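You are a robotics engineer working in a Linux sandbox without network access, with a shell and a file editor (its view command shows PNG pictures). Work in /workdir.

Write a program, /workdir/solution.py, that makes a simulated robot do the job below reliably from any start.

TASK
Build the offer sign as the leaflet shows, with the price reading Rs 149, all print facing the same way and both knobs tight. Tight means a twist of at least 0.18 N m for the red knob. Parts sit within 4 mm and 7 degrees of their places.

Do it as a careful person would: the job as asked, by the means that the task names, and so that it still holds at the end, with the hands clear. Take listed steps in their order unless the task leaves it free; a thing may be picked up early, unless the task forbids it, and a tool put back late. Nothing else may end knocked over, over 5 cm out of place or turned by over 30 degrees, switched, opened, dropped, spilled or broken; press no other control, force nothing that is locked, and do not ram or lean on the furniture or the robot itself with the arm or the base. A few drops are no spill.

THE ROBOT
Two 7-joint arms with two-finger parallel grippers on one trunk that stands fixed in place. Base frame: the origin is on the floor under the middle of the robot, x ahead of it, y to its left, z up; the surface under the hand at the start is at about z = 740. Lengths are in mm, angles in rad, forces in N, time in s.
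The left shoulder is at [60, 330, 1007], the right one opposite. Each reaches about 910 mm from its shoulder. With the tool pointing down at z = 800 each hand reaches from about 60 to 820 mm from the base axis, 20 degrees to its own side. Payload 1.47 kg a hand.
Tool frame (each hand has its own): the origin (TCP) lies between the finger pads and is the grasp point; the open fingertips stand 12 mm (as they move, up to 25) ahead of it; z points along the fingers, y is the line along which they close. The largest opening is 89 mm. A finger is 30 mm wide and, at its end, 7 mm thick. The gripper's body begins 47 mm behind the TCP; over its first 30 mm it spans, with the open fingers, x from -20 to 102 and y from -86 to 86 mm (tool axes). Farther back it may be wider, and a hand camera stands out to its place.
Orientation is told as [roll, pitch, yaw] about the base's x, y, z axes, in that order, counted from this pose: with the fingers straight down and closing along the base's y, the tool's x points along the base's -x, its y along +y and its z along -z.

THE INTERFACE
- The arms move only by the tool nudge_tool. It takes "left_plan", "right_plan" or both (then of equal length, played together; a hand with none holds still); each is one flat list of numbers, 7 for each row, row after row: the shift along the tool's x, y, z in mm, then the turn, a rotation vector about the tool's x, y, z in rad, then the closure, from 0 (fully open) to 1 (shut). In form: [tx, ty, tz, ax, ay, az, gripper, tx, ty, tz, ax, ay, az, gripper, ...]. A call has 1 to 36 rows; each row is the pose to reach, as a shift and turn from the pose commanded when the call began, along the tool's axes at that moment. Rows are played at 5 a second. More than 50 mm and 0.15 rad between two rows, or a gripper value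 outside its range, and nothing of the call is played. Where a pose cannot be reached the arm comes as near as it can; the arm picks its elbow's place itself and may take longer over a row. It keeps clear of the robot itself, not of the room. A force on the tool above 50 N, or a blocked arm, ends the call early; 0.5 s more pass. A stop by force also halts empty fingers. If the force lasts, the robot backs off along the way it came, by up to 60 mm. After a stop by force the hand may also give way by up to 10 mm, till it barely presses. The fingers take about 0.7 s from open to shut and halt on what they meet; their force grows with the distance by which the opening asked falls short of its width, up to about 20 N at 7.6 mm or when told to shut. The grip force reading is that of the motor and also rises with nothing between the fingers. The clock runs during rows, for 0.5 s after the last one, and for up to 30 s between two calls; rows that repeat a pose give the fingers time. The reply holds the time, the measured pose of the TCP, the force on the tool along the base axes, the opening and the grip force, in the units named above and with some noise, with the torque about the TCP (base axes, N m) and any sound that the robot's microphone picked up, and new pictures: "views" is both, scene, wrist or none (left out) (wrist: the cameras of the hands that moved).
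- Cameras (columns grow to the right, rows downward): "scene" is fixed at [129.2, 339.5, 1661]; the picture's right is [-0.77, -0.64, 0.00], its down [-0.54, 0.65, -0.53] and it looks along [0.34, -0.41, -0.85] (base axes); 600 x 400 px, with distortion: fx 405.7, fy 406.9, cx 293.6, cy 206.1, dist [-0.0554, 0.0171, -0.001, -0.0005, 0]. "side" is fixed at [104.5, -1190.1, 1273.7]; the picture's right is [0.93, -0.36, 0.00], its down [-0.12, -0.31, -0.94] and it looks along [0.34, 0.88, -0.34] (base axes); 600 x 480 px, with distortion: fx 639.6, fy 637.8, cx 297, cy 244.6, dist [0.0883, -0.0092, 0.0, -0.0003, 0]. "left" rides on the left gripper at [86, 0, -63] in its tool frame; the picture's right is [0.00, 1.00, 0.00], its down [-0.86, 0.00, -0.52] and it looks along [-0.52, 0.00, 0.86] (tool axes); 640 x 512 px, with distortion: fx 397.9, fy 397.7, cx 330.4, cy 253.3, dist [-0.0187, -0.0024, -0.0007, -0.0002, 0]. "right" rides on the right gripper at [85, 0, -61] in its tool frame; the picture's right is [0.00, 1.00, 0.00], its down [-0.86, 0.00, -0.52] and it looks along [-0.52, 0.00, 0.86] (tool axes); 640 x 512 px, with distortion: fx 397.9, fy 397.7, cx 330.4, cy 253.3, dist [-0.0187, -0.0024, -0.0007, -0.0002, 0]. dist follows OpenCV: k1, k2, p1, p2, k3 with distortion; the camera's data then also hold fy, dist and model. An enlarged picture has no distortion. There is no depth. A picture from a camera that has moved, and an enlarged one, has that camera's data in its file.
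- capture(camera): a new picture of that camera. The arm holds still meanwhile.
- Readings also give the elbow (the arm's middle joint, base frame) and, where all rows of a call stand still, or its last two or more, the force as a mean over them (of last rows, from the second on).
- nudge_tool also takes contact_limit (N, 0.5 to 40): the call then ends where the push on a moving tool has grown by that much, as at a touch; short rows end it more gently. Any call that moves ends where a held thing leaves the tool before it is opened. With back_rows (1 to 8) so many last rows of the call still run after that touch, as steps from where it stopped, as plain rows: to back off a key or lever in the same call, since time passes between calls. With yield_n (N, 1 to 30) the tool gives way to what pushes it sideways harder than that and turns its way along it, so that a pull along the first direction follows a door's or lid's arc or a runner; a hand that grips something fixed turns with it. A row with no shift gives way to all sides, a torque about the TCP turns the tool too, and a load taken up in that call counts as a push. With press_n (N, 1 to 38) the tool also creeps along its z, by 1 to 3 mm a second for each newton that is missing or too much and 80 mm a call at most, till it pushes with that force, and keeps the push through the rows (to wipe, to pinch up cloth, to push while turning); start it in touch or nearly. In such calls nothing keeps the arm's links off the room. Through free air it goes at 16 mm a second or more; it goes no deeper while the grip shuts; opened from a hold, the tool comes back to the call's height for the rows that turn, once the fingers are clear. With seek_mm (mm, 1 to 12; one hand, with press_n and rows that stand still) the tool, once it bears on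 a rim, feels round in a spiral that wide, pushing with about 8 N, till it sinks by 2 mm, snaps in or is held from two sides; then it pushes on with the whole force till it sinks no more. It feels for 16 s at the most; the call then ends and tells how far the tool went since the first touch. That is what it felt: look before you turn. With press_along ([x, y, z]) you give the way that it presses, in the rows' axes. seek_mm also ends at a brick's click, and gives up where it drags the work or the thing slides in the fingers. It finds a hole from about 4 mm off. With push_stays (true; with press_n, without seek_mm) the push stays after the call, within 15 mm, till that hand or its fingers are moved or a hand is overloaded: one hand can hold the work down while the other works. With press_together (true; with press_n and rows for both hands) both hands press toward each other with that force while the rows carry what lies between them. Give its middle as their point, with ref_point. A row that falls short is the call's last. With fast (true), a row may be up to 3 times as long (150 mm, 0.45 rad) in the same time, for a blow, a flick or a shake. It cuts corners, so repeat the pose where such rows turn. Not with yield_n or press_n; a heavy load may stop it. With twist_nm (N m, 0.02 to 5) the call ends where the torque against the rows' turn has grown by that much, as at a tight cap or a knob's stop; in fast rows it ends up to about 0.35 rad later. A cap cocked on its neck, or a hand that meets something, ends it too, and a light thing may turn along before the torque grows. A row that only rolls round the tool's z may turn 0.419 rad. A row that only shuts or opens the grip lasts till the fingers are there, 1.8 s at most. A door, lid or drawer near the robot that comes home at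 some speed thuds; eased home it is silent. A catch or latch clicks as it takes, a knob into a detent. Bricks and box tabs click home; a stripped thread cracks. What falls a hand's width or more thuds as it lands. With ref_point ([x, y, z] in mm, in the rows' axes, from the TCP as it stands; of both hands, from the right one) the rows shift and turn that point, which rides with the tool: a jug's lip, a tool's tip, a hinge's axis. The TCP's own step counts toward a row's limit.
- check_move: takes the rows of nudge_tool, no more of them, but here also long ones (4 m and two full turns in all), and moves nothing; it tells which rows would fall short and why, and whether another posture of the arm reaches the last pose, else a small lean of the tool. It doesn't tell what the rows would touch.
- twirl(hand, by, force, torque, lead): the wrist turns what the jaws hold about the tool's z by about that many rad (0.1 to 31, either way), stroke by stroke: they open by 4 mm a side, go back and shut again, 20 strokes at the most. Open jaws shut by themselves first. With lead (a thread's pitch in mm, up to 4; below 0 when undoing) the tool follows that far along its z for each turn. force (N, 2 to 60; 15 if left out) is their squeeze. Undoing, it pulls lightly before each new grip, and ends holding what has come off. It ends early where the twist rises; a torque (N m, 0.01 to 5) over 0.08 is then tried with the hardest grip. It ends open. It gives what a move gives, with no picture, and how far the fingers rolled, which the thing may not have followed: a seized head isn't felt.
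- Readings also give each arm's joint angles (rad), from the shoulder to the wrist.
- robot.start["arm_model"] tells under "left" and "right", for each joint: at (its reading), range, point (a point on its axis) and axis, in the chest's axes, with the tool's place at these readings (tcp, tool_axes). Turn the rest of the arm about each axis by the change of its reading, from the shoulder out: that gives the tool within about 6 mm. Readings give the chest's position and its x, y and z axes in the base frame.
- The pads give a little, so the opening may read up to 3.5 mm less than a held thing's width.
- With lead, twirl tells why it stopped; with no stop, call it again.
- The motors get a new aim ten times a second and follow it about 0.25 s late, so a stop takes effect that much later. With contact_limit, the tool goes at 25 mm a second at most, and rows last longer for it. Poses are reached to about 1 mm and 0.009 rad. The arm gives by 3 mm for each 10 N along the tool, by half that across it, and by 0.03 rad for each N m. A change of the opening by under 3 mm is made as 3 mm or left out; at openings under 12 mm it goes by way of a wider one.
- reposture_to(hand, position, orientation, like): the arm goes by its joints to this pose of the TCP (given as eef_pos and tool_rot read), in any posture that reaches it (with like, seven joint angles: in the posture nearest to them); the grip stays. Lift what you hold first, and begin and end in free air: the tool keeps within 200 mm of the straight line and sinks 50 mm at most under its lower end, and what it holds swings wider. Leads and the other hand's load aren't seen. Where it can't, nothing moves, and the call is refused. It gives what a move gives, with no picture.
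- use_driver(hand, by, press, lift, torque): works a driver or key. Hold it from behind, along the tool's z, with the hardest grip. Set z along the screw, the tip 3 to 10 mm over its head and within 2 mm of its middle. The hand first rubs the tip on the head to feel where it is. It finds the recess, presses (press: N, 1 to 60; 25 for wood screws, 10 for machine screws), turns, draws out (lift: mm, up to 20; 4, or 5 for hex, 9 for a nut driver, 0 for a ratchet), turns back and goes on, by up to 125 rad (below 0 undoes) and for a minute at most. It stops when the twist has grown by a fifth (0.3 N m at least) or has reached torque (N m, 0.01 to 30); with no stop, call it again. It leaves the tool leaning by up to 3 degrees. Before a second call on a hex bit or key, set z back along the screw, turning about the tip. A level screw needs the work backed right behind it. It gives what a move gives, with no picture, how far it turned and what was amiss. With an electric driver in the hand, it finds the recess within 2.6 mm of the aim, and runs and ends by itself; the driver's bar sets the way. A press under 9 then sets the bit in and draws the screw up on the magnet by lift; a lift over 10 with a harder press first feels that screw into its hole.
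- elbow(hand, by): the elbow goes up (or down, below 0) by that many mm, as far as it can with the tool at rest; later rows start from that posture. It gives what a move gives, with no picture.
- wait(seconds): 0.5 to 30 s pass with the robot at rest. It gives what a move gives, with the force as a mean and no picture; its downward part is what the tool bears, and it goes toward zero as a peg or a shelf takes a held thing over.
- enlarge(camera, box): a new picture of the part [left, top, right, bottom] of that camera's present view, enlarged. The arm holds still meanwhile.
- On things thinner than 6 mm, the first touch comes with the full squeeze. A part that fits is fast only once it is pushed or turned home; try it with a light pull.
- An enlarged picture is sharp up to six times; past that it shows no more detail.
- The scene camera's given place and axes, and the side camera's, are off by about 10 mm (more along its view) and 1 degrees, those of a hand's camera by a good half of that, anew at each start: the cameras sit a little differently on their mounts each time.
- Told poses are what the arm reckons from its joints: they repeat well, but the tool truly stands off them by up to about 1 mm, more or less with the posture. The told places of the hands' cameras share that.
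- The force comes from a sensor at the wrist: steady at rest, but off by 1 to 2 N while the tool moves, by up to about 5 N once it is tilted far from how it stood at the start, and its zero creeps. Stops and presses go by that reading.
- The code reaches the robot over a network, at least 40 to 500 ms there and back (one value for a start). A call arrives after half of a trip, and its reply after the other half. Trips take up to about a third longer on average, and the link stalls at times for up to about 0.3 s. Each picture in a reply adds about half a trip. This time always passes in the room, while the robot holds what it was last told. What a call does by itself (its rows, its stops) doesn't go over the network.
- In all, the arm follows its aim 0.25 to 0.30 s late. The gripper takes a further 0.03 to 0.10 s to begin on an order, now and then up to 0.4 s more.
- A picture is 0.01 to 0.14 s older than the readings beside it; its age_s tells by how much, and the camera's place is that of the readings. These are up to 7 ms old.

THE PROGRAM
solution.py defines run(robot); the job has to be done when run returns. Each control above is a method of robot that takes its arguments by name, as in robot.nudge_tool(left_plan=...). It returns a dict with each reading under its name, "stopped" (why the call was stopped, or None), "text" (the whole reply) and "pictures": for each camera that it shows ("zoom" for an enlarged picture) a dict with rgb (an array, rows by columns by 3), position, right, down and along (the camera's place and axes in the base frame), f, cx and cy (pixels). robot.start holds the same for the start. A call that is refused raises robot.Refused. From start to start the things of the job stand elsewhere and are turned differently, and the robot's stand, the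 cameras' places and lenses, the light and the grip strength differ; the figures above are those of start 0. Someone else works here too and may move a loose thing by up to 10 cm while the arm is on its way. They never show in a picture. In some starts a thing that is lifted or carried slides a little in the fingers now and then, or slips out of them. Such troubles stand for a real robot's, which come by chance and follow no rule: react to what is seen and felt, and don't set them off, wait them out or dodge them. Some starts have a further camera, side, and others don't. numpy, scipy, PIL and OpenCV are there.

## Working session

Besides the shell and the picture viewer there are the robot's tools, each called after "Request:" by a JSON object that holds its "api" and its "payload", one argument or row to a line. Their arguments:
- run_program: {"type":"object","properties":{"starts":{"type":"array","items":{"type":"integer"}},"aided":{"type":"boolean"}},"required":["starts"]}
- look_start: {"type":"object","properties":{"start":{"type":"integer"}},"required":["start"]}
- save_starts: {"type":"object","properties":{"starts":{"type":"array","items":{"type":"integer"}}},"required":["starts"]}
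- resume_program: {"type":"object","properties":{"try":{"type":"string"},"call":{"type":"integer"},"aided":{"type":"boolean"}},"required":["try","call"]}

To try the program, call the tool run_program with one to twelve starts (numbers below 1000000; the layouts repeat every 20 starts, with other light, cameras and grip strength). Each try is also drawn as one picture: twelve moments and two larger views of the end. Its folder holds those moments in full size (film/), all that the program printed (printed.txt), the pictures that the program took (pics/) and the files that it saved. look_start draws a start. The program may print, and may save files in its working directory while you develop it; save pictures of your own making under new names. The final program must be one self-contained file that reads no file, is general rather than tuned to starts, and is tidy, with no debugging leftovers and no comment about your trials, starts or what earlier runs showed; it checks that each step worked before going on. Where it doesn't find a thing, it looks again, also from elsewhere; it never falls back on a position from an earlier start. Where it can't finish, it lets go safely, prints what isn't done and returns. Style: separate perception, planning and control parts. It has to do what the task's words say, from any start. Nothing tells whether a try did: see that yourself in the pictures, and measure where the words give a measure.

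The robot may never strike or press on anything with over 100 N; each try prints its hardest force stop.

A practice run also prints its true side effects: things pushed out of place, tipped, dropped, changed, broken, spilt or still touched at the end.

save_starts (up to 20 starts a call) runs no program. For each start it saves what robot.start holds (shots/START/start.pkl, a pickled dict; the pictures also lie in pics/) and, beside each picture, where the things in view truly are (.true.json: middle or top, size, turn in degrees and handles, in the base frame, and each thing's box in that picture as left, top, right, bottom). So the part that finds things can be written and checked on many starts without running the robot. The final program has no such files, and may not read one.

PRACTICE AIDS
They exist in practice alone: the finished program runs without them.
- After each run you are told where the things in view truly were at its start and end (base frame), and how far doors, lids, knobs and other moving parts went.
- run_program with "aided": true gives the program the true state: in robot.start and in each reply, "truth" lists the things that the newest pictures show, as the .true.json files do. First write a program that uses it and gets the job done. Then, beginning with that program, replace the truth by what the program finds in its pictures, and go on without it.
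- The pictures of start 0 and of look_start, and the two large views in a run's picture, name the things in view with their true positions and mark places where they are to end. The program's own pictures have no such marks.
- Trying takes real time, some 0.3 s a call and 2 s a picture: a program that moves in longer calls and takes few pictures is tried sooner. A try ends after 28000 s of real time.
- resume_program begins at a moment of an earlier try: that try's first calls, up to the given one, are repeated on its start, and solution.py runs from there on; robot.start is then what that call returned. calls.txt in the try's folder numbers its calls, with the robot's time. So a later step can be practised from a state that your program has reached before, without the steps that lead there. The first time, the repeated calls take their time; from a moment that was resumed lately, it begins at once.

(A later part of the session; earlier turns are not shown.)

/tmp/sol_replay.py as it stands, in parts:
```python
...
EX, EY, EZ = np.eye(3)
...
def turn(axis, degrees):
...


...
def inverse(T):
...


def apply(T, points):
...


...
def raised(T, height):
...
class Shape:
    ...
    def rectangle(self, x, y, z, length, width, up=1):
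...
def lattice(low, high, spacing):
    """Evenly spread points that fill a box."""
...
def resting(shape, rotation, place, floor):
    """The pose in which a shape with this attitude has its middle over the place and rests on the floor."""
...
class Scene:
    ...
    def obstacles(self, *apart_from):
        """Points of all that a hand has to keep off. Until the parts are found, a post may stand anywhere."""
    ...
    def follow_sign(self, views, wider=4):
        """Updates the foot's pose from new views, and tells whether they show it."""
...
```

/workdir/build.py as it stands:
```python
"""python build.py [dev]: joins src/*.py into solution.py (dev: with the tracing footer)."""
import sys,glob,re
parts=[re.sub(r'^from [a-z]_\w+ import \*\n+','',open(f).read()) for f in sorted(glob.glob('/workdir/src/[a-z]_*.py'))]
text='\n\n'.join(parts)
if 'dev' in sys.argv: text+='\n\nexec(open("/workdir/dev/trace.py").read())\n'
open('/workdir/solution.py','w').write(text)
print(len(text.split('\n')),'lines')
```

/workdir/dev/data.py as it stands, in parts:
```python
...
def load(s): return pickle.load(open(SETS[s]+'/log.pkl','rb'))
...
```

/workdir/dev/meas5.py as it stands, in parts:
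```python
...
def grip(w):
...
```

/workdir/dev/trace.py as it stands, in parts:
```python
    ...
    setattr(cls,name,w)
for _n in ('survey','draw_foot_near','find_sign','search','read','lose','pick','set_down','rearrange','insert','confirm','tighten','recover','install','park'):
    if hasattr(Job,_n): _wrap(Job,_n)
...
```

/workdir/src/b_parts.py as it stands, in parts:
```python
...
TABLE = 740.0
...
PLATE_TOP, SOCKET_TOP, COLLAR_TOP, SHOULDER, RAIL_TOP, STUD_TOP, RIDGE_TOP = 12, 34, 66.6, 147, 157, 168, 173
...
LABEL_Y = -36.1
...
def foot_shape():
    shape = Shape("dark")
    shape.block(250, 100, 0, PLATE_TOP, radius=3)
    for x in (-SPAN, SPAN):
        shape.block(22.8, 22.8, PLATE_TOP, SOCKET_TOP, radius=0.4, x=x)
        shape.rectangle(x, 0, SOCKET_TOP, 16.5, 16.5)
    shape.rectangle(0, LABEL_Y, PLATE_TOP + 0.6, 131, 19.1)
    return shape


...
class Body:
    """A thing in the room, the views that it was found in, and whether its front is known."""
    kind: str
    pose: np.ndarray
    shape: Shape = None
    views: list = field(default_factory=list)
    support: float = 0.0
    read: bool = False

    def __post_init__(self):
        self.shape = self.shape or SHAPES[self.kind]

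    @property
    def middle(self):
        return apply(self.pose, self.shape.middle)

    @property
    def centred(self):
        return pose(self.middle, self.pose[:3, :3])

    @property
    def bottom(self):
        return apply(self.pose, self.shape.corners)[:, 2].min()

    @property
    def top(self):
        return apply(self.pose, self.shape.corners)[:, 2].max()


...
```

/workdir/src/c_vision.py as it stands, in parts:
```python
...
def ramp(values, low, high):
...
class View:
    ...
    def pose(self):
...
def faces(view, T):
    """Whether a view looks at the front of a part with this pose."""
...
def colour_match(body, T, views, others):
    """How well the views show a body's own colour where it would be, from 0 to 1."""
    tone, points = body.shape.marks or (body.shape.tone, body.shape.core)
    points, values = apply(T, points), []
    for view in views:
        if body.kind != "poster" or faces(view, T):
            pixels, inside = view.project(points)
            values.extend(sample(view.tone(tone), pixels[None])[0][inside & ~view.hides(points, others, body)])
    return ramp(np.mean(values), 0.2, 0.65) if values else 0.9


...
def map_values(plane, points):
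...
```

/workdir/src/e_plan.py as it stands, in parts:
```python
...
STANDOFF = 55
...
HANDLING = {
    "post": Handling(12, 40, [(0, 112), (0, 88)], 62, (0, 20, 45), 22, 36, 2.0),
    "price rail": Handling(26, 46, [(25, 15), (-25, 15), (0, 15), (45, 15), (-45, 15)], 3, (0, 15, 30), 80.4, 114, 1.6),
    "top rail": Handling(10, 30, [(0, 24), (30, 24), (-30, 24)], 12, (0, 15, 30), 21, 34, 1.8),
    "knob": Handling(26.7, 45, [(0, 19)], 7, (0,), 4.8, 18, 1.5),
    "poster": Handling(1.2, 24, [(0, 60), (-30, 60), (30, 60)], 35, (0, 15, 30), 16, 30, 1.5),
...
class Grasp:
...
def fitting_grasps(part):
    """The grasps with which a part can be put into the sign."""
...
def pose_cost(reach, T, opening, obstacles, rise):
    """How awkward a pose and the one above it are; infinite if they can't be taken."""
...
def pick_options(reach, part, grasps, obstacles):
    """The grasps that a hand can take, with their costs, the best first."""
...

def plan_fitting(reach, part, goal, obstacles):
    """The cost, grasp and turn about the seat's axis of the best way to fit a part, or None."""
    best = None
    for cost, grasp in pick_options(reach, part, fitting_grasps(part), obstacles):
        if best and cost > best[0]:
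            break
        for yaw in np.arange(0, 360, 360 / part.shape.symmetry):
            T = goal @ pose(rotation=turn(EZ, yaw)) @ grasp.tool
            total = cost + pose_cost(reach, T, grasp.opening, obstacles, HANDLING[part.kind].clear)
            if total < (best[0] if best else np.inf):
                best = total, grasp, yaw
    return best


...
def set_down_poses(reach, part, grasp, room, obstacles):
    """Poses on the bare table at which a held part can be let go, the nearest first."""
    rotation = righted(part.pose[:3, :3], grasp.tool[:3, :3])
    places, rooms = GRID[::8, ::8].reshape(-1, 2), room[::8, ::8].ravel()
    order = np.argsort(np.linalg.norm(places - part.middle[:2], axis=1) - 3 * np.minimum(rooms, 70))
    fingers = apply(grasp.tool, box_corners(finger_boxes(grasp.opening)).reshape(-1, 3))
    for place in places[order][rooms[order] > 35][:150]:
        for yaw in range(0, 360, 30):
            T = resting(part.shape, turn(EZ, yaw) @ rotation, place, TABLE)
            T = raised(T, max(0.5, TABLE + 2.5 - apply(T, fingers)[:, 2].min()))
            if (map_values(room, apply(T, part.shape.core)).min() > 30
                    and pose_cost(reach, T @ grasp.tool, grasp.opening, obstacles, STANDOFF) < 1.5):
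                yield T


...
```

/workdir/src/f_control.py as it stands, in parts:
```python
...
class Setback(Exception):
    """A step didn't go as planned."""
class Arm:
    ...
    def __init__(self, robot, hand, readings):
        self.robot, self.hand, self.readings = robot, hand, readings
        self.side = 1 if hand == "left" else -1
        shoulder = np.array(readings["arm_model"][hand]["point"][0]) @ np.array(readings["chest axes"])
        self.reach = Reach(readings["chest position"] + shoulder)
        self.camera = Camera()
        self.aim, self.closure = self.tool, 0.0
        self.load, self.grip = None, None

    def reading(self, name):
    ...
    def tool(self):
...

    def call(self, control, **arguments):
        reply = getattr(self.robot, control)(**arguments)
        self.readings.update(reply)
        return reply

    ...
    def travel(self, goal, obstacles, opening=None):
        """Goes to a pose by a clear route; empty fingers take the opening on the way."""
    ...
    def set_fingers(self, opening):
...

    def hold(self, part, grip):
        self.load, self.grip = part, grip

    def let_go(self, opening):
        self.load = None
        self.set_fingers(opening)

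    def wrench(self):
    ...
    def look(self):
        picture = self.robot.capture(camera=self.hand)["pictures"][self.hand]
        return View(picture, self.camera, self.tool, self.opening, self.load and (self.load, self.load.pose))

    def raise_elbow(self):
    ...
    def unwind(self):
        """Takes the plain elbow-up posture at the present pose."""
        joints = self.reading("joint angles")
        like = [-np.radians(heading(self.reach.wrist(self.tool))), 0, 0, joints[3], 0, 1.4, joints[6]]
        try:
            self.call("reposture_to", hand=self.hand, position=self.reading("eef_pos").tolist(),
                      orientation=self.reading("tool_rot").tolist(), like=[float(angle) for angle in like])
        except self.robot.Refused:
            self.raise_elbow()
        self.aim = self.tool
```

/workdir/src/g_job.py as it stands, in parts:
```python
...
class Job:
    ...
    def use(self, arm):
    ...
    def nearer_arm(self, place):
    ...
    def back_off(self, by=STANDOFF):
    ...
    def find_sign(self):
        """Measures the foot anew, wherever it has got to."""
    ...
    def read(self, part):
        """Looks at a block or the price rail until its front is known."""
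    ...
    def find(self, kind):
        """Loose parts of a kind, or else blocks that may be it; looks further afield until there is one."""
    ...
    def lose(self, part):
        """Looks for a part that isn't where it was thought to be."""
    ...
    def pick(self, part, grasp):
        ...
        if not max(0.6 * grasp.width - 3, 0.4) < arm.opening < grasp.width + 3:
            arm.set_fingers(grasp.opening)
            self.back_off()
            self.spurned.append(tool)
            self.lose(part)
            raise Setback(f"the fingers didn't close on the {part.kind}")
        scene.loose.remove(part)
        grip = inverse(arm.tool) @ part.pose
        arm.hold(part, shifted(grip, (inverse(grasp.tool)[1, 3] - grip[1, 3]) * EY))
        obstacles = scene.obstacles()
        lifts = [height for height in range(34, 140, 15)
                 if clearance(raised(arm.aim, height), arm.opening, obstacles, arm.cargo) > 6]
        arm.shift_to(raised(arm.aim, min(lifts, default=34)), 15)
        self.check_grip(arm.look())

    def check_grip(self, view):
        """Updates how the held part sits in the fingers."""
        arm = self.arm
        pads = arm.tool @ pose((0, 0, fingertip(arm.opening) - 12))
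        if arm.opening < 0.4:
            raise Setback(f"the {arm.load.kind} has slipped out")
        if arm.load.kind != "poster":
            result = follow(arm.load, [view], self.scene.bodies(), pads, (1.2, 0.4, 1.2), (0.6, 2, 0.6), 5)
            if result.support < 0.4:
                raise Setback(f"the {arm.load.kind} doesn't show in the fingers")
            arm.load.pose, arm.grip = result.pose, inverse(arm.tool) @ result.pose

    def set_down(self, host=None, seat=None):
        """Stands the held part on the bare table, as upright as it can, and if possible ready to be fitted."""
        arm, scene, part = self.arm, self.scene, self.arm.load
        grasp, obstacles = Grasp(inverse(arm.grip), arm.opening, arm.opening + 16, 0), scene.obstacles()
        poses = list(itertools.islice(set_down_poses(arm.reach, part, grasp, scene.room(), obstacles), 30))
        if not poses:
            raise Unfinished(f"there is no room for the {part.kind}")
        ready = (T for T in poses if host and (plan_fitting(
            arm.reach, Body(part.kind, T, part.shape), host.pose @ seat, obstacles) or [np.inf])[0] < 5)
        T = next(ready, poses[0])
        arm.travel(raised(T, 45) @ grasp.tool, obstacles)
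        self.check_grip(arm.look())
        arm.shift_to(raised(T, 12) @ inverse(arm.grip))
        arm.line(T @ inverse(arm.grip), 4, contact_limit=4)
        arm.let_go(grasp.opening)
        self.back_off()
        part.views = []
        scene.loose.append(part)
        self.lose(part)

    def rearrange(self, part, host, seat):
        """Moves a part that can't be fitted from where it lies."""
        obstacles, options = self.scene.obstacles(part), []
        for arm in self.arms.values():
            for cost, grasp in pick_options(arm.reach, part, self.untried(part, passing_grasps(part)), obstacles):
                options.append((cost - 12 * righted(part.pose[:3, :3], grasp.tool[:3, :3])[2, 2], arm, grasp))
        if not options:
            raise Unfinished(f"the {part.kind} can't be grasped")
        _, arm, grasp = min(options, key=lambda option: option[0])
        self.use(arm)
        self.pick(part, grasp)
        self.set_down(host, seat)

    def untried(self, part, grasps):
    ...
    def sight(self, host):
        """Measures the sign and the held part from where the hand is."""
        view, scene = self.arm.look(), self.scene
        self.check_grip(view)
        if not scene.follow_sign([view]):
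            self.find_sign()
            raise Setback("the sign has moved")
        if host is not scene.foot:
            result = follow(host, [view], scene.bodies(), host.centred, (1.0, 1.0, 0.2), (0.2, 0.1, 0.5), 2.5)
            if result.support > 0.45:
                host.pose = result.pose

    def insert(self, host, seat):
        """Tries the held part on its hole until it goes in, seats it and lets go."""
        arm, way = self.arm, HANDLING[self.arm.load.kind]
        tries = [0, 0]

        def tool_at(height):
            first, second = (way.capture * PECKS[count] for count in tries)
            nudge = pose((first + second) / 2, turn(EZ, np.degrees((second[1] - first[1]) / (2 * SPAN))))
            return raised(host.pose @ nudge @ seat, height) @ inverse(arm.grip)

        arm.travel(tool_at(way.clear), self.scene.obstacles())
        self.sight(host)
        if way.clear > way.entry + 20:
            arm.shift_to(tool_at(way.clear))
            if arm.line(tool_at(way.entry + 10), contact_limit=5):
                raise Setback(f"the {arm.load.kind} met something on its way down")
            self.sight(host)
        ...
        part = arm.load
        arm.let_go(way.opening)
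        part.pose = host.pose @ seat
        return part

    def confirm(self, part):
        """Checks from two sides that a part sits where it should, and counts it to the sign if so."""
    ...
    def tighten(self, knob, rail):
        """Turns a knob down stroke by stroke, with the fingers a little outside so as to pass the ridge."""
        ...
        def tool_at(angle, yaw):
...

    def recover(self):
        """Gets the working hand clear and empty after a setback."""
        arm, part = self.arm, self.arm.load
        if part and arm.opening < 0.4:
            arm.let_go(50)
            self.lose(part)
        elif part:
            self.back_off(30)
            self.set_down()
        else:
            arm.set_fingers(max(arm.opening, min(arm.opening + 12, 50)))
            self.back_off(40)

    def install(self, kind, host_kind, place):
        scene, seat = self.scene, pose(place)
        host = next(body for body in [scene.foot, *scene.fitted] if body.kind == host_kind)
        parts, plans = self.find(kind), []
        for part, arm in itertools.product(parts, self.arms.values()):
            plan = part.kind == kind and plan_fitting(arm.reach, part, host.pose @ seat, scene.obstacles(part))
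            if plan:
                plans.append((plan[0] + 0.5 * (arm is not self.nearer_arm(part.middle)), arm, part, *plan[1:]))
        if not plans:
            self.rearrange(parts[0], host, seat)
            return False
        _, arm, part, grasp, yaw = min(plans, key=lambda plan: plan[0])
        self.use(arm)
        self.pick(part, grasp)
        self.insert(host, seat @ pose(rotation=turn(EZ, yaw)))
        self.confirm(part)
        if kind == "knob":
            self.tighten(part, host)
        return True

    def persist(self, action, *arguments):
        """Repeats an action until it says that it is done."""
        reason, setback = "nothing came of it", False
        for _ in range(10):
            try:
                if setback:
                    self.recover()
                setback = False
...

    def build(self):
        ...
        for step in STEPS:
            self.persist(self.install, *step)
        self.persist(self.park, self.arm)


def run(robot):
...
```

View /tmp/m0.png

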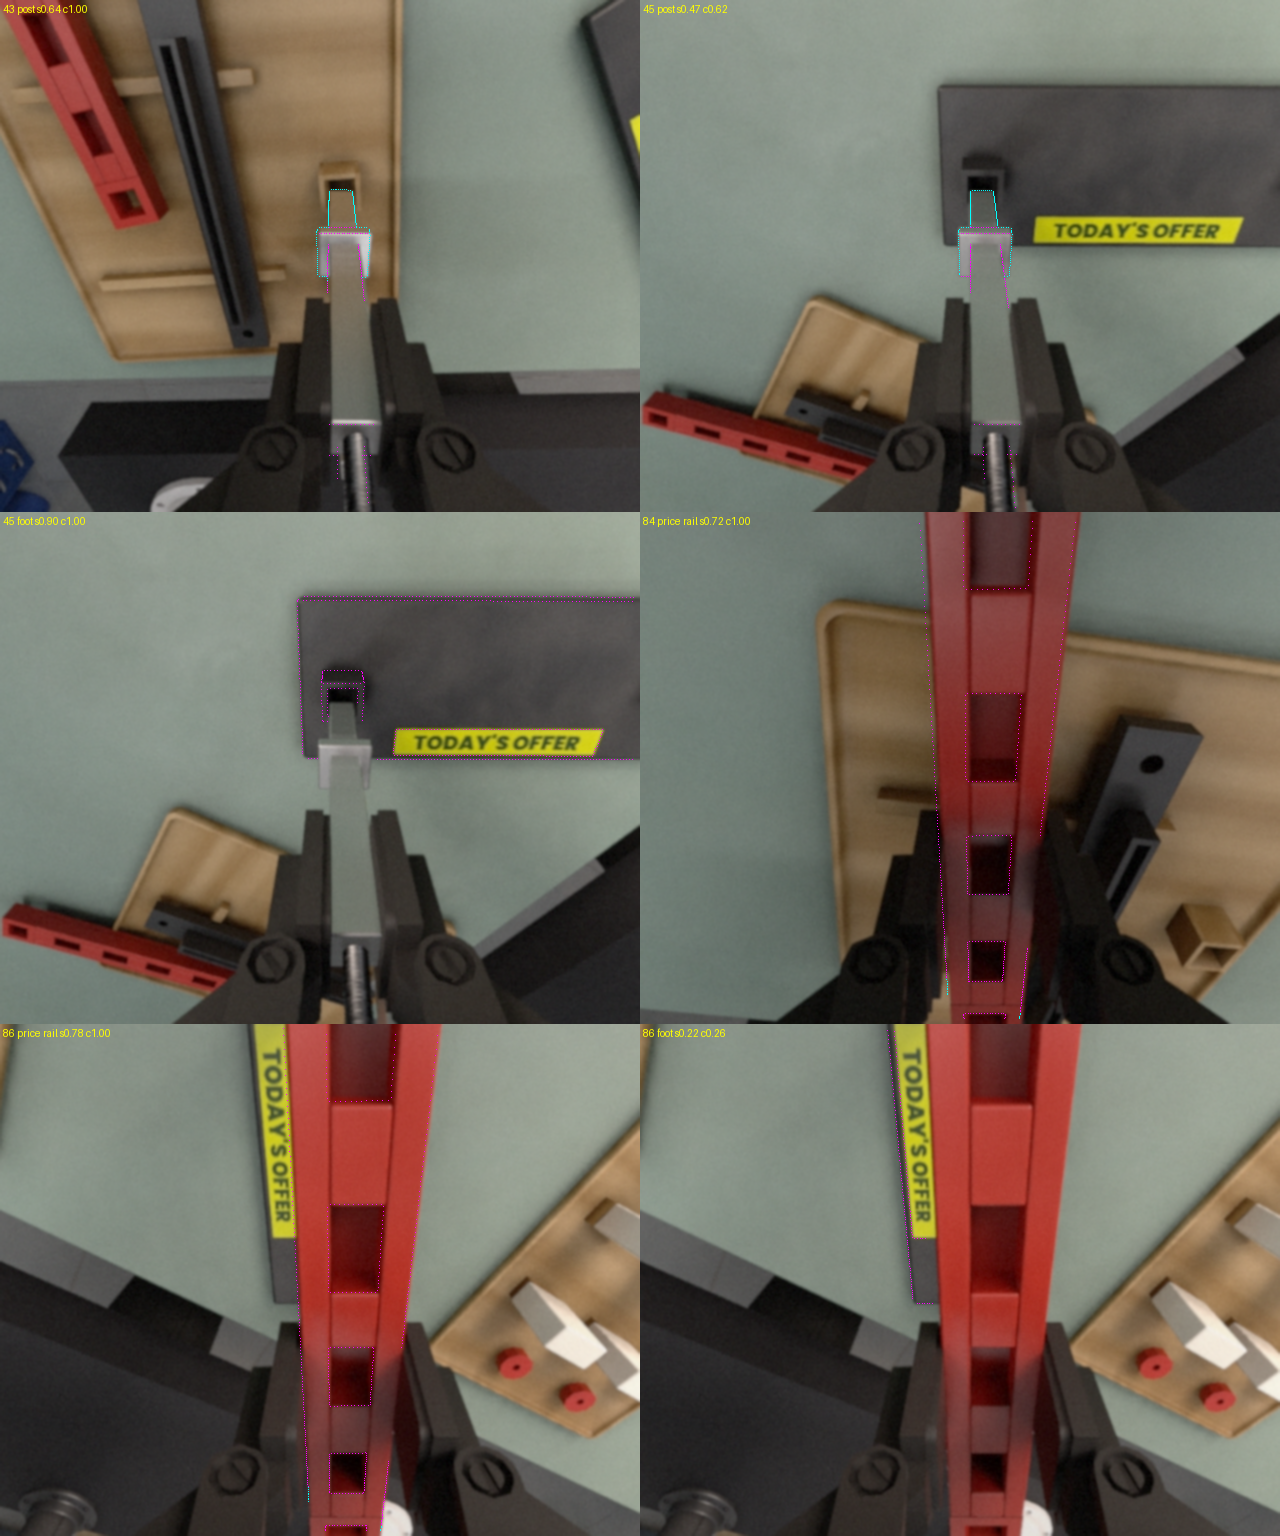

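View /tmp/m1.png

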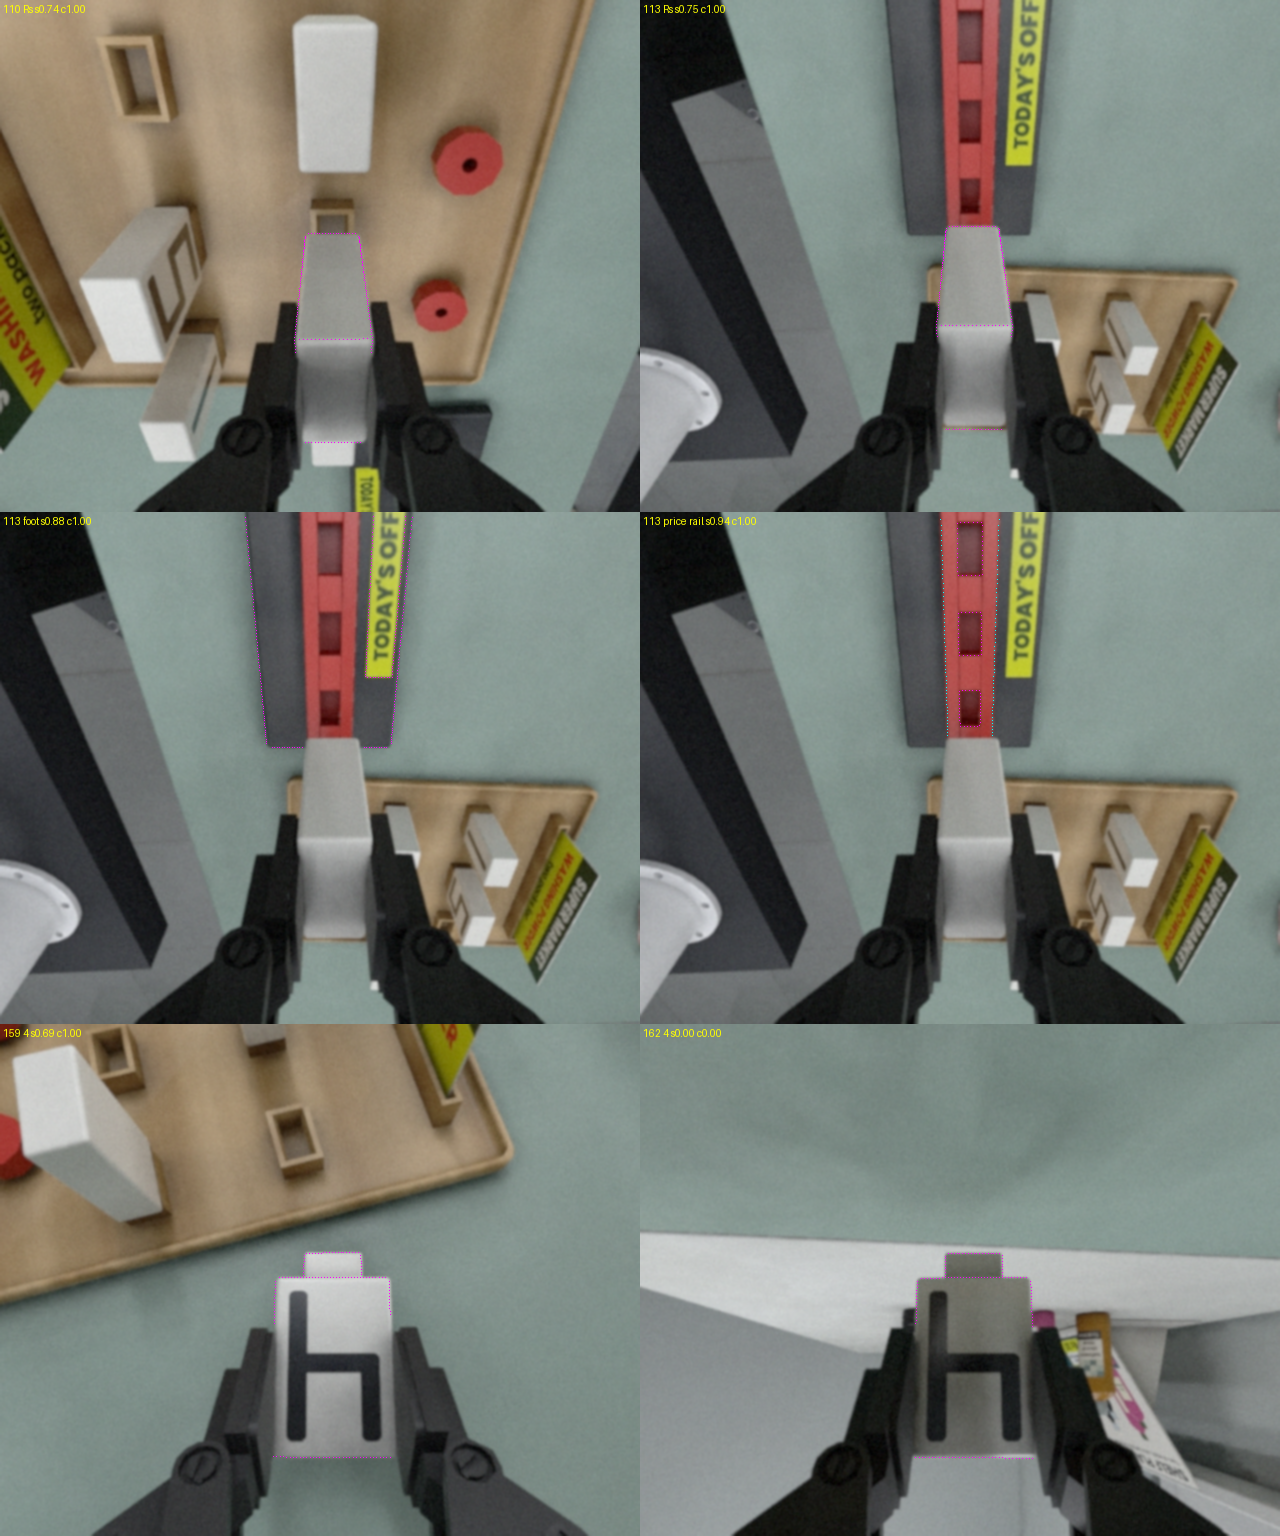

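```bash
cd /workdir; python - <<'EOF'
import re
def sub(f,a,b,n=1):
    s=open(f).read(); assert s.count(a)>=1,(f,a); open(f,'w').write(s.replace(a,b,n))
# colour: foot marks, weak prior, none for held parts
sub('src/b_parts.py','''    shape.rectangle(0, LABEL_Y, PLATE_TOP + 0.6, 131, 19.1)
''','''    shape.rectangle(0, LABEL_Y, PLATE_TOP + 0.6, 131, 19.1)
    shape.marks = "dark", lattice((-118, -20, PLATE_TOP), (118, 44, PLATE_TOP), 12)
''')
sub('src/c_vision.py','''    for view in views:
        if body.kind != "poster" or faces(view, T):
''','''    for view in views:
        held = view.load and view.load[0] is body
        if not held and (body.kind != "poster" or faces(view, T)):
''')
sub('src/c_vision.py','''    return ramp(np.mean(values), 0.2, 0.65) if values else 0.9''','''    return ramp(np.mean([0.65, *values]), 0.2, 0.65)''')
sub('src/c_vision.py','''    """How well the views show a body's own colour where it would be, from 0 to 1."""''','''    """How well the views show a body's own colour where it would be, from 0 to 1. The hand shades what it holds."""''')
sub('src/e_plan.py','''def plan_fitting(reach, part, goal, obstacles):
    """The cost, grasp and turn about the seat's axis of the best way to fit a part, or None."""
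    best = None
    for cost, grasp in pick_options(reach, part, fitting_grasps(part), obstacles):
        if best and cost > best[0]:
            break
        for yaw in np.arange(0, 360, 360 / part.shape.symmetry):
            T = goal @ pose(rotation=turn(EZ, yaw)) @ grasp.tool
            total = cost + pose_cost(reach, T, grasp.opening, obstacles, HANDLING[part.kind].clear)
            if total < (best[0] if best else np.inf):
                best = total, grasp, yaw
    return best
''','''def plan_seating(reach, part, grasp, goal, obstacles):
    """The cost and the turn about the seat's axis of the best way to seat a part that is held so."""
    if grasp.tool[2, 2] > -np.cos(np.radians(53)):
        return np.inf, 0
    return min((pose_cost(reach, goal @ pose(rotation=turn(EZ, yaw)) @ grasp.tool, grasp.opening, obstacles,
                          HANDLING[part.kind].clear), yaw) for yaw in np.arange(0, 360, 360 / part.shape.symmetry))


def plan_fitting(reach, part, grasps, goal, obstacles):
    """The cost and grasp of the best way to pick a part up and seat it; infinite and None if there is none."""
    best = np.inf, None
    for cost, grasp in pick_options(reach, part, grasps, obstacles):
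        if cost > best[0]:
            break
        best = min(best, (cost + plan_seating(reach, part, grasp, goal, obstacles)[0], grasp), key=lambda plan: plan[0])
    return best
''')
sub('src/e_plan.py','''    for place in places[order][rooms[order] > 35][:150]:
        for yaw in range(0, 360, 30):
            T = resting(part.shape, turn(EZ, yaw) @ rotation, place, TABLE)
            T = raised(T, max(0.5, TABLE + 2.5 - apply(T, fingers)[:, 2].min()))
            if (map_values(room, apply(T, part.shape.core)).min() > 30
                    and pose_cost(reach, T @ grasp.tool, grasp.opening, obstacles, STANDOFF) < 1.5):
                yield T
''','''    for margin, limit in ((40, 1.5), (22, 2.5), (8, 6)):
        for place in places[order][rooms[order] > margin][:400]:
            for yaw in range(0, 360, 15):
                T = resting(part.shape, turn(EZ, yaw) @ rotation, place, TABLE)
                T = raised(T, max(0.5, TABLE + 2.5 - apply(T, fingers)[:, 2].min()))
                if (map_values(room, apply(T, part.shape.core)).min() > margin
                        and pose_cost(reach, T @ grasp.tool, grasp.opening, obstacles, STANDOFF) < limit):
                    yield T
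''')
sub('src/f_control.py','''        self.load, self.grip = None, None
''','''        self.load = self.grip = self.release = None
''')
sub('src/f_control.py','''    def call(self, control, **arguments):
        reply = getattr(self.robot, control)(**arguments)
''','''    @property
    def grasp(self):
        return Grasp(inverse(self.grip), self.opening, self.release, 0)

    def call(self, control, **arguments):
        try:
            reply = getattr(self.robot, control)(**arguments)
        except self.robot.Refused as refusal:
            raise Setback(f"{control} was refused: {refusal}") from refusal
''')
sub('src/f_control.py','''    def hold(self, part, grip):
        self.load, self.grip = part, grip

    def let_go(self, opening):
        self.load = None
        self.set_fingers(opening)
''','''    def hold(self, part, grip, release):
        self.load, self.grip, self.release = part, grip, release

    def let_go(self):
        self.load = None
        self.set_fingers(self.release)
''')
sub('src/f_control.py','''        except self.robot.Refused:
            self.raise_elbow()''','''        except Setback:
            self.raise_elbow()''')
sub('src/f_control.py','''        picture = self.robot.capture(camera=self.hand)["pictures"][self.hand]
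''','''        picture = self.call("capture", camera=self.hand)["pictures"][self.hand]
''')
g='src/g_job.py'
sub(g,'''(inverse(grasp.tool)[1, 3] - grip[1, 3]) * EY))''','''(inverse(grasp.tool)[1, 3] - grip[1, 3]) * EY), grasp.opening)''')
sub(g,'''            if result.support < 0.4:
                raise Setback(f"the {arm.load.kind} doesn't show in the fingers")
            arm.load.pose, arm.grip = result.pose, inverse(arm.tool) @ result.pose
''','''            if result.support > 0.35:
                arm.load.pose, arm.grip = result.pose, inverse(arm.tool) @ result.pose
''')
sub(g,'''        grasp, obstacles = Grasp(inverse(arm.grip), arm.opening, arm.opening + 16, 0), scene.obstacles()
''','''        grasp, obstacles = arm.grasp, scene.obstacles()
''')
sub(g,'''        ready = (T for T in poses if host and (plan_fitting(
            arm.reach, Body(part.kind, T, part.shape), host.pose @ seat, obstacles) or [np.inf])[0] < 5)
        T = next(ready, poses[0])
''','''        rests = (Body(part.kind, T, part.shape) for T in poses)
        T = next((rest.pose for rest in rests if host and plan_fitting(
            arm.reach, rest, fitting_grasps(rest), host.pose @ seat, obstacles)[0] < 5), poses[0])
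''')
sub(g,'''        arm.let_go(grasp.opening)
        self.back_off()
        part.views''','''        arm.let_go()
        self.back_off()
        part.views''')
sub(g,'''    def rearrange(self, part, host, seat):
        """Moves a part that can't be fitted from where it lies."""''','''    def take_anyhow(self, part):
        """Picks up a part that can't be fitted from where it lies."""''')
sub(g,'''        self.pick(part, grasp)
        self.set_down(host, seat)
''','''        self.pick(part, grasp)
''')
sub(g,'''        """Measures the sign and the held part from where the hand is."""
        view, scene = self.arm.look(), self.scene
        self.check_grip(view)
        if not scene.follow_sign([view]):
            self.find_sign()
            raise Setback("the sign has moved")
''','''        """Measures the sign and the held part from where the hand is, and tells whether the sign shows."""
        view, scene = self.arm.look(), self.scene
        self.check_grip(view)
        if not scene.follow_sign([view]):
            return False
''')
sub(g,'''                host.pose = result.pose

    def insert''','''                host.pose = result.pose
        return True

    def insert''')
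sub(g,'''        self.sight(host)
        if way.clear > way.entry + 20:''','''        if not self.sight(host):
            self.find_sign()
            arm.travel(tool_at(way.clear), self.scene.obstacles())
            self.sight(host)
        if way.clear > way.entry + 20:''')
sub(g,'''        arm.let_go(way.opening)
''','''        arm.let_go()
''')
s=open(g).read()
a=s.index('    def recover(self):'); b=s.index('    def persist(')
s=s[:a]+'''    def recover(self):
        """Gets the working hand clear after a setback."""
        arm, part = self.arm, self.arm.load
        if part and arm.opening < 0.4:
            arm.let_go()
            self.lose(part)
        elif part:
            self.back_off(30)
        else:
            arm.set_fingers(max(arm.opening, min(arm.opening + 12, 50)))
            self.back_off(40)

    def fetch(self, kind, goal):
        """Picks up a part of a kind, if possible so that it can be seated at the goal."""
        parts, plans = self.find(kind), []
        for part, arm in itertools.product(parts, self.arms.values()):
            if part.kind == kind:
                cost, grasp = plan_fitting(arm.reach, part, self.untried(part, fitting_grasps(part)), goal,
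                                           self.scene.obstacles(part))
                plans.append((cost + 0.5 * (arm is not self.nearer_arm(part.middle)), arm, part, grasp))
        _, arm, part, grasp = min(plans, key=lambda plan: plan[0], default=[None] * 4)
        if grasp:
            self.use(arm)
            self.pick(part, grasp)
        else:
            self.take_anyhow(parts[0])

    def install(self, kind, host_kind, place):
        scene, seat = self.scene, pose(place)
        host = next(body for body in [scene.foot, *scene.fitted] if body.kind == host_kind)
        if not self.arm.load:
            self.fetch(kind, host.pose @ seat)
        part = self.arm.load
        cost, yaw = plan_seating(self.arm.reach, part, self.arm.grasp, host.pose @ seat, scene.obstacles())
        if part.kind != kind or cost == np.inf:
            self.set_down(host, seat)
            return False
        self.insert(host, seat @ pose(rotation=turn(EZ, yaw)))
        self.confirm(part)
        return True

    def tighten_last(self):
        self.tighten(self.scene.fitted[-1], next(body for body in self.scene.fitted if body.kind == "top rail"))

'''+s[b:]
s=s.replace('''            self.persist(self.install, *step)
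''','''            self.persist(self.install, *step)
            if step[0] == "knob":
                self.persist(self.tighten_last)
''')
open(g,'w').write(s)
sub('dev/trace.py',"'rearrange'","'take_anyhow'")
EOF
python build.py dev; sed -n 1,12p runs/020_start0/calls.txt | cut -c1-200; python - <<'EOF'
import pickle
s,L=pickle.load(open('/workdir/runs/020_start0/rec.pkl','rb'))
for n,k,q in L:
    if n=='capture': print(q.keys(), q['text'][:300]); break
EOF
```

```text
2014 lines
1 1.0 s elbow
2 2.5 s elbow
3 5.6 s nudge_tool
4 7.2 s nudge_tool
5 7.4 s capture
6 9.5 s nudge_tool
7 9.7 s capture
8 14.2 s nudge_tool
9 18.0 s nudge_tool
10 18.2 s capture
11 22.7 s nudge_tool
12 25.4 s nudge_tool
dict_keys(['stopped', 'text', 'taken', 'pictures']) taken
```

Request:
{"api": "run_program", "payload": {
  "starts": [0,5,10,2]
}}

```text
start 0: the program ran to its end; ended at 2890 s after 1816 calls; force stops 0; side effects: none; picture: runs/021_start0/film.png
truly, at the start (base frame, mm): sign foot middle [439.0, -47.0, 757.0], turned -147.0 degrees; sign post middle [369.0, 179.0, 824.0], turned -88.0 degrees; sign post middle [439.0, 182.0, 824.0], turned -88.0 degrees; red price rail middle [536.0, 315.0, 761.0], turned -170.0 degrees; rupee price block middle [426.0, -318.0, 781.0], turned -89.0 degrees; one price block middle [499.0, -242.0, 781.0], turned -89.0 degrees; four price block middle [502.0, -386.0, 781.0], turned -89.0 degrees; nine price block middle [424.0, -243.0, 781.0], turned -89.0 degrees; black top rail middle [436.0, 252.0, 768.0], turned 2.0 degrees; offer poster middle [573.0, -313.0, 781.0], turned -89.0 degrees; red knob middle [368.0, -276.0, 754.0], turned 91.0 degrees; red knob middle [369.0, -356.0, 754.0], turned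 91.0 degrees; seven price block middle [427.0, -390.0, 781.0], turned -89.0 degrees; five price block middle [501.0, -314.0, 781.0], turned -89.0 degrees; price block tray middle [466.0, -314.0, 752.0], turned -89.0 degrees; sign frame tray middle [435.0, 257.0, 754.0], turned -88.0 degrees
truly, at the end (base frame, mm): sign foot middle [439.0, -47.0, 757.0], turned -147.0 degrees; sign post middle [522.0, 8.0, 830.0], turned -150.0 degrees; sign post middle [354.0, -101.0, 830.0], turned -147.0 degrees; red price rail middle [438.0, -47.0, 815.0], turned -147.0 degrees; rupee price block middle [408.0, 103.0, 750.0], turned -114.0 degrees; one price block middle [454.0, -38.0, 846.0], turned -147.0 degrees; four price block middle [422.0, -59.0, 846.0], turned -147.0 degrees; nine price block middle [386.0, -82.0, 846.0], turned -147.0 degrees; black top rail middle [437.0, -48.0, 900.0], turned -146.0 degrees; offer poster middle [573.0, -313.0, 781.0], turned -89.0 degrees; red knob middle [522.0, 8.0, 905.0], turned 89.0 degrees; red knob middle [369.0, -356.0, 754.0], turned 91.0 degrees; sign frame tray middle [436.0, 256.0, 754.0], turned -88.0 degrees; five price block middle [501.0, -314.0, 781.0], turned -89.0 degrees; price block tray middle [466.0, -314.0, 752.0], turned -89.0 degrees; sign leaflet middle [916.0, -72.0, 873.0], turned -78.0 degrees
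417s confirm !! the top rail isn't seated
779s tighten !! the knob doesn't tighten
1011s tighten !! the knob doesn't tighten
1243s tighten !! the knob doesn't tighten
1475s tighten !! the knob doesn't tighten
1711s tighten !! the knob doesn't tighten
1945s tighten !! the knob doesn't tighten
2180s tighten !! the knob doesn't tighten
2415s tighten !! the knob doesn't tighten
2652s tighten !! the knob doesn't tighten
2890s tighten !! the knob doesn't tighten
Not done: the knob doesn't tighten.
sim 2890s cpu 59s calls 1816

start 5: the program ran to its end; ended at 582 s after 248 calls; force stops 0; side effects: none; picture: runs/021_start5/film.png
truly, at the start (base frame, mm): sign foot middle [416.0, -34.0, 757.0], turned 86.0 degrees; sign post middle [363.0, 196.0, 824.0], turned -103.0 degrees; sign post middle [431.0, 181.0, 824.0], turned -103.0 degrees; red price rail middle [508.0, 295.0, 763.0], turned 168.0 degrees; rupee price block middle [451.0, -309.0, 781.0], turned -96.0 degrees; one price block middle [534.0, -243.0, 781.0], turned -96.0 degrees; four price block middle [495.0, -484.0, 750.0], turned 158.0 degrees; nine price block middle [459.0, -235.0, 781.0], turned -96.0 degrees; black top rail middle [447.0, 249.0, 768.0], turned -13.0 degrees; offer poster middle [599.0, -323.0, 781.0], turned -96.0 degrees; red knob middle [399.0, -260.0, 754.0], turned 84.0 degrees; red knob middle [390.0, -339.0, 754.0], turned 84.0 degrees; seven price block middle [443.0, -381.0, 781.0], turned -96.0 degrees; sign frame tray middle [448.0, 254.0, 754.0], turned -103.0 degrees; five price block middle [526.0, -315.0, 781.0], turned -96.0 degrees; price block tray middle [491.0, -311.0, 752.0], turned -96.0 degrees
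truly, at the end (base frame, mm): sign foot middle [416.0, -34.0, 757.0], turned 86.0 degrees; sign post middle [422.0, 66.0, 830.0], turned -4.0 degrees; sign post middle [409.0, -134.0, 830.0], turned -94.0 degrees; red price rail middle [415.0, -34.0, 815.0], turned 86.0 degrees; rupee price block middle [411.0, -94.0, 846.0], turned 86.0 degrees; one price block middle [414.0, -52.0, 846.0], turned 87.0 degrees; four price block middle [579.0, -518.0, 773.0], turned -172.0 degrees; nine price block middle [459.0, -235.0, 781.0], turned -96.0 degrees; black top rail middle [447.0, 249.0, 768.0], turned -13.0 degrees; offer poster middle [599.0, -323.0, 781.0], turned -96.0 degrees; red knob middle [399.0, -260.0, 754.0], turned 84.0 degrees; red knob middle [390.0, -339.0, 754.0], turned 84.0 degrees; seven price block middle [443.0, -381.0, 781.0], turned -96.0 degrees; yellow t-shirt middle [798.0, 360.0, 772.0], its own corners (two of the hem, then the upper outer ends) [[719.0, 355.0, 741.0], [791.0, 363.0, 741.0], [847.0, 261.0, 741.0], [743.0, 437.0, 741.0]], the middle of its top edge [882.0, 337.0, 745.0], 20% lying open; five price block middle [526.0, -315.0, 781.0], turned -96.0 degrees; price block tray middle [491.0, -311.0, 752.0], turned -96.0 degrees
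581s install !! the 4 isn't to be found
Not done: the 4 isn't to be found.
sim 581s cpu 52s calls 248

start 10: the program ran to its end; ended at 710 s after 400 calls; force stops 0; side effects: none; picture: runs/021_start10/film.png
truly, at the start (base frame, mm): sign foot middle [509.0, -53.0, 757.0], turned 33.0 degrees; sign post middle [386.0, 163.0, 824.0], turned -90.0 degrees; sign post middle [456.0, 162.0, 824.0], turned -90.0 degrees; red price rail middle [443.0, 344.0, 761.0], turned -3.0 degrees; rupee price block middle [443.0, -311.0, 781.0], turned -91.0 degrees; one price block middle [520.0, -238.0, 781.0], turned -91.0 degrees; four price block middle [552.0, -473.0, 750.0], turned -163.0 degrees; nine price block middle [445.0, -236.0, 781.0], turned -91.0 degrees; black top rail middle [427.0, 258.0, 768.0], turned 179.0 degrees; offer poster middle [590.0, -311.0, 781.0], turned -91.0 degrees; red knob middle [387.0, -267.0, 754.0], turned 89.0 degrees; red knob middle [385.0, -347.0, 754.0], turned 89.0 degrees; seven price block middle [442.0, -383.0, 781.0], turned -91.0 degrees; five price block middle [518.0, -310.0, 781.0], turned -91.0 degrees; price block tray middle [483.0, -309.0, 752.0], turned -91.0 degrees; sign frame tray middle [457.0, 237.0, 754.0], turned -90.0 degrees
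truly, at the end (base frame, mm): sign foot middle [509.0, -53.0, 757.0], turned 33.0 degrees; sign post middle [593.0, 1.0, 830.0], turned -57.0 degrees; sign post middle [425.0, -107.0, 830.0], turned -57.0 degrees; red price rail middle [509.0, -53.0, 815.0], turned 33.0 degrees; rupee price block middle [459.0, -86.0, 846.0], turned 33.0 degrees; one price block middle [494.0, -63.0, 846.0], turned 32.0 degrees; four price block middle [659.0, -482.0, 773.0], turned -74.0 degrees; nine price block middle [444.0, -236.0, 781.0], turned -91.0 degrees; black top rail middle [425.0, 259.0, 768.0], turned 178.0 degrees; offer poster middle [589.0, -311.0, 781.0], turned -91.0 degrees; red knob middle [386.0, -267.0, 754.0], turned 89.0 degrees; red knob middle [385.0, -347.0, 754.0], turned 89.0 degrees; yellow t-shirt middle [798.0, 360.0, 772.0], its own corners (two of the hem, then the upper outer ends) [[719.0, 355.0, 741.0], [791.0, 363.0, 741.0], [847.0, 261.0, 741.0], [743.0, 437.0, 741.0]], the middle of its top edge [882.0, 337.0, 745.0], 20% lying open; seven price block middle [441.0, -383.0, 781.0], turned -91.0 degrees; sign frame tray middle [454.0, 237.0, 754.0], turned -91.0 degrees; five price block middle [518.0, -310.0, 781.0], turned -91.0 degrees
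321s insert !! the price rail doesn't go in
710s install !! the 4 isn't to be found
Not done: the 4 isn't to be found.
sim 710s cpu 66s calls 400

start 2: the program ran to its end; ended at 2919 s after 1808 calls; force stops 0; side effects: none; picture: runs/021_start2/film.png
truly, at the start (base frame, mm): sign foot middle [587.0, 49.0, 757.0], turned -87.0 degrees; sign post middle [500.0, 297.0, 824.0], turned -93.0 degrees; sign post middle [570.0, 294.0, 824.0], turned -93.0 degrees; red price rail middle [462.0, 291.0, 759.0], turned -94.0 degrees; rupee price block middle [502.0, -212.0, 781.0], turned -93.0 degrees; one price block middle [581.0, -141.0, 781.0], turned -93.0 degrees; four price block middle [596.0, -313.0, 779.0], turned 177.0 degrees; nine price block middle [506.0, -137.0, 781.0], turned -93.0 degrees; black top rail middle [689.0, 245.0, 764.0], turned -88.0 degrees; offer poster middle [651.0, -217.0, 781.0], turned -93.0 degrees; red knob middle [448.0, -166.0, 754.0], turned 87.0 degrees; red knob middle [443.0, -246.0, 754.0], turned 87.0 degrees; seven price block middle [498.0, -284.0, 781.0], turned -93.0 degrees; five price block middle [577.0, -213.0, 781.0], turned -93.0 degrees; price block tray middle [542.0, -211.0, 752.0], turned -93.0 degrees; sign frame tray middle [574.0, 369.0, 754.0], turned -93.0 degrees
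truly, at the end (base frame, mm): sign foot middle [549.0, 52.0, 757.0], turned -61.0 degrees; sign post middle [597.0, -35.0, 830.0], turned -153.0 degrees; sign post middle [501.0, 140.0, 830.0], turned -151.0 degrees; red price rail middle [549.0, 53.0, 815.0], turned -61.0 degrees; rupee price block middle [520.0, 105.0, 846.0], turned -61.0 degrees; one price block middle [540.0, 70.0, 846.0], turned -61.0 degrees; four price block middle [559.0, 37.0, 846.0], turned -61.0 degrees; nine price block middle [579.0, -1.0, 846.0], turned -61.0 degrees; black top rail middle [548.0, 53.0, 900.0], turned -61.0 degrees; offer poster middle [651.0, -217.0, 781.0], turned -93.0 degrees; red knob middle [597.0, -36.0, 905.0], turned 166.0 degrees; red knob middle [443.0, -246.0, 754.0], turned 87.0 degrees; five price block middle [577.0, -213.0, 781.0], turned -93.0 degrees; price block tray middle [542.0, -211.0, 752.0], turned -93.0 degrees; seven price block middle [498.0, -284.0, 781.0], turned -93.0 degrees; sign frame tray middle [574.0, 369.0, 754.0], turned -93.0 degrees
805s tighten !! the knob doesn't tighten
1036s tighten !! the knob doesn't tighten
1268s tighten !! the knob doesn't tighten
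1501s tighten !! the knob doesn't tighten
1738s tighten !! the knob doesn't tighten
1973s tighten !! the knob doesn't tighten
2210s tighten !! the knob doesn't tighten
2444s tighten !! the knob doesn't tighten
2681s tighten !! the knob doesn't tighten
2919s tighten !! the knob doesn't tighten
Not done: the knob doesn't tighten.
sim 2919s cpu 64s calls 1808
```

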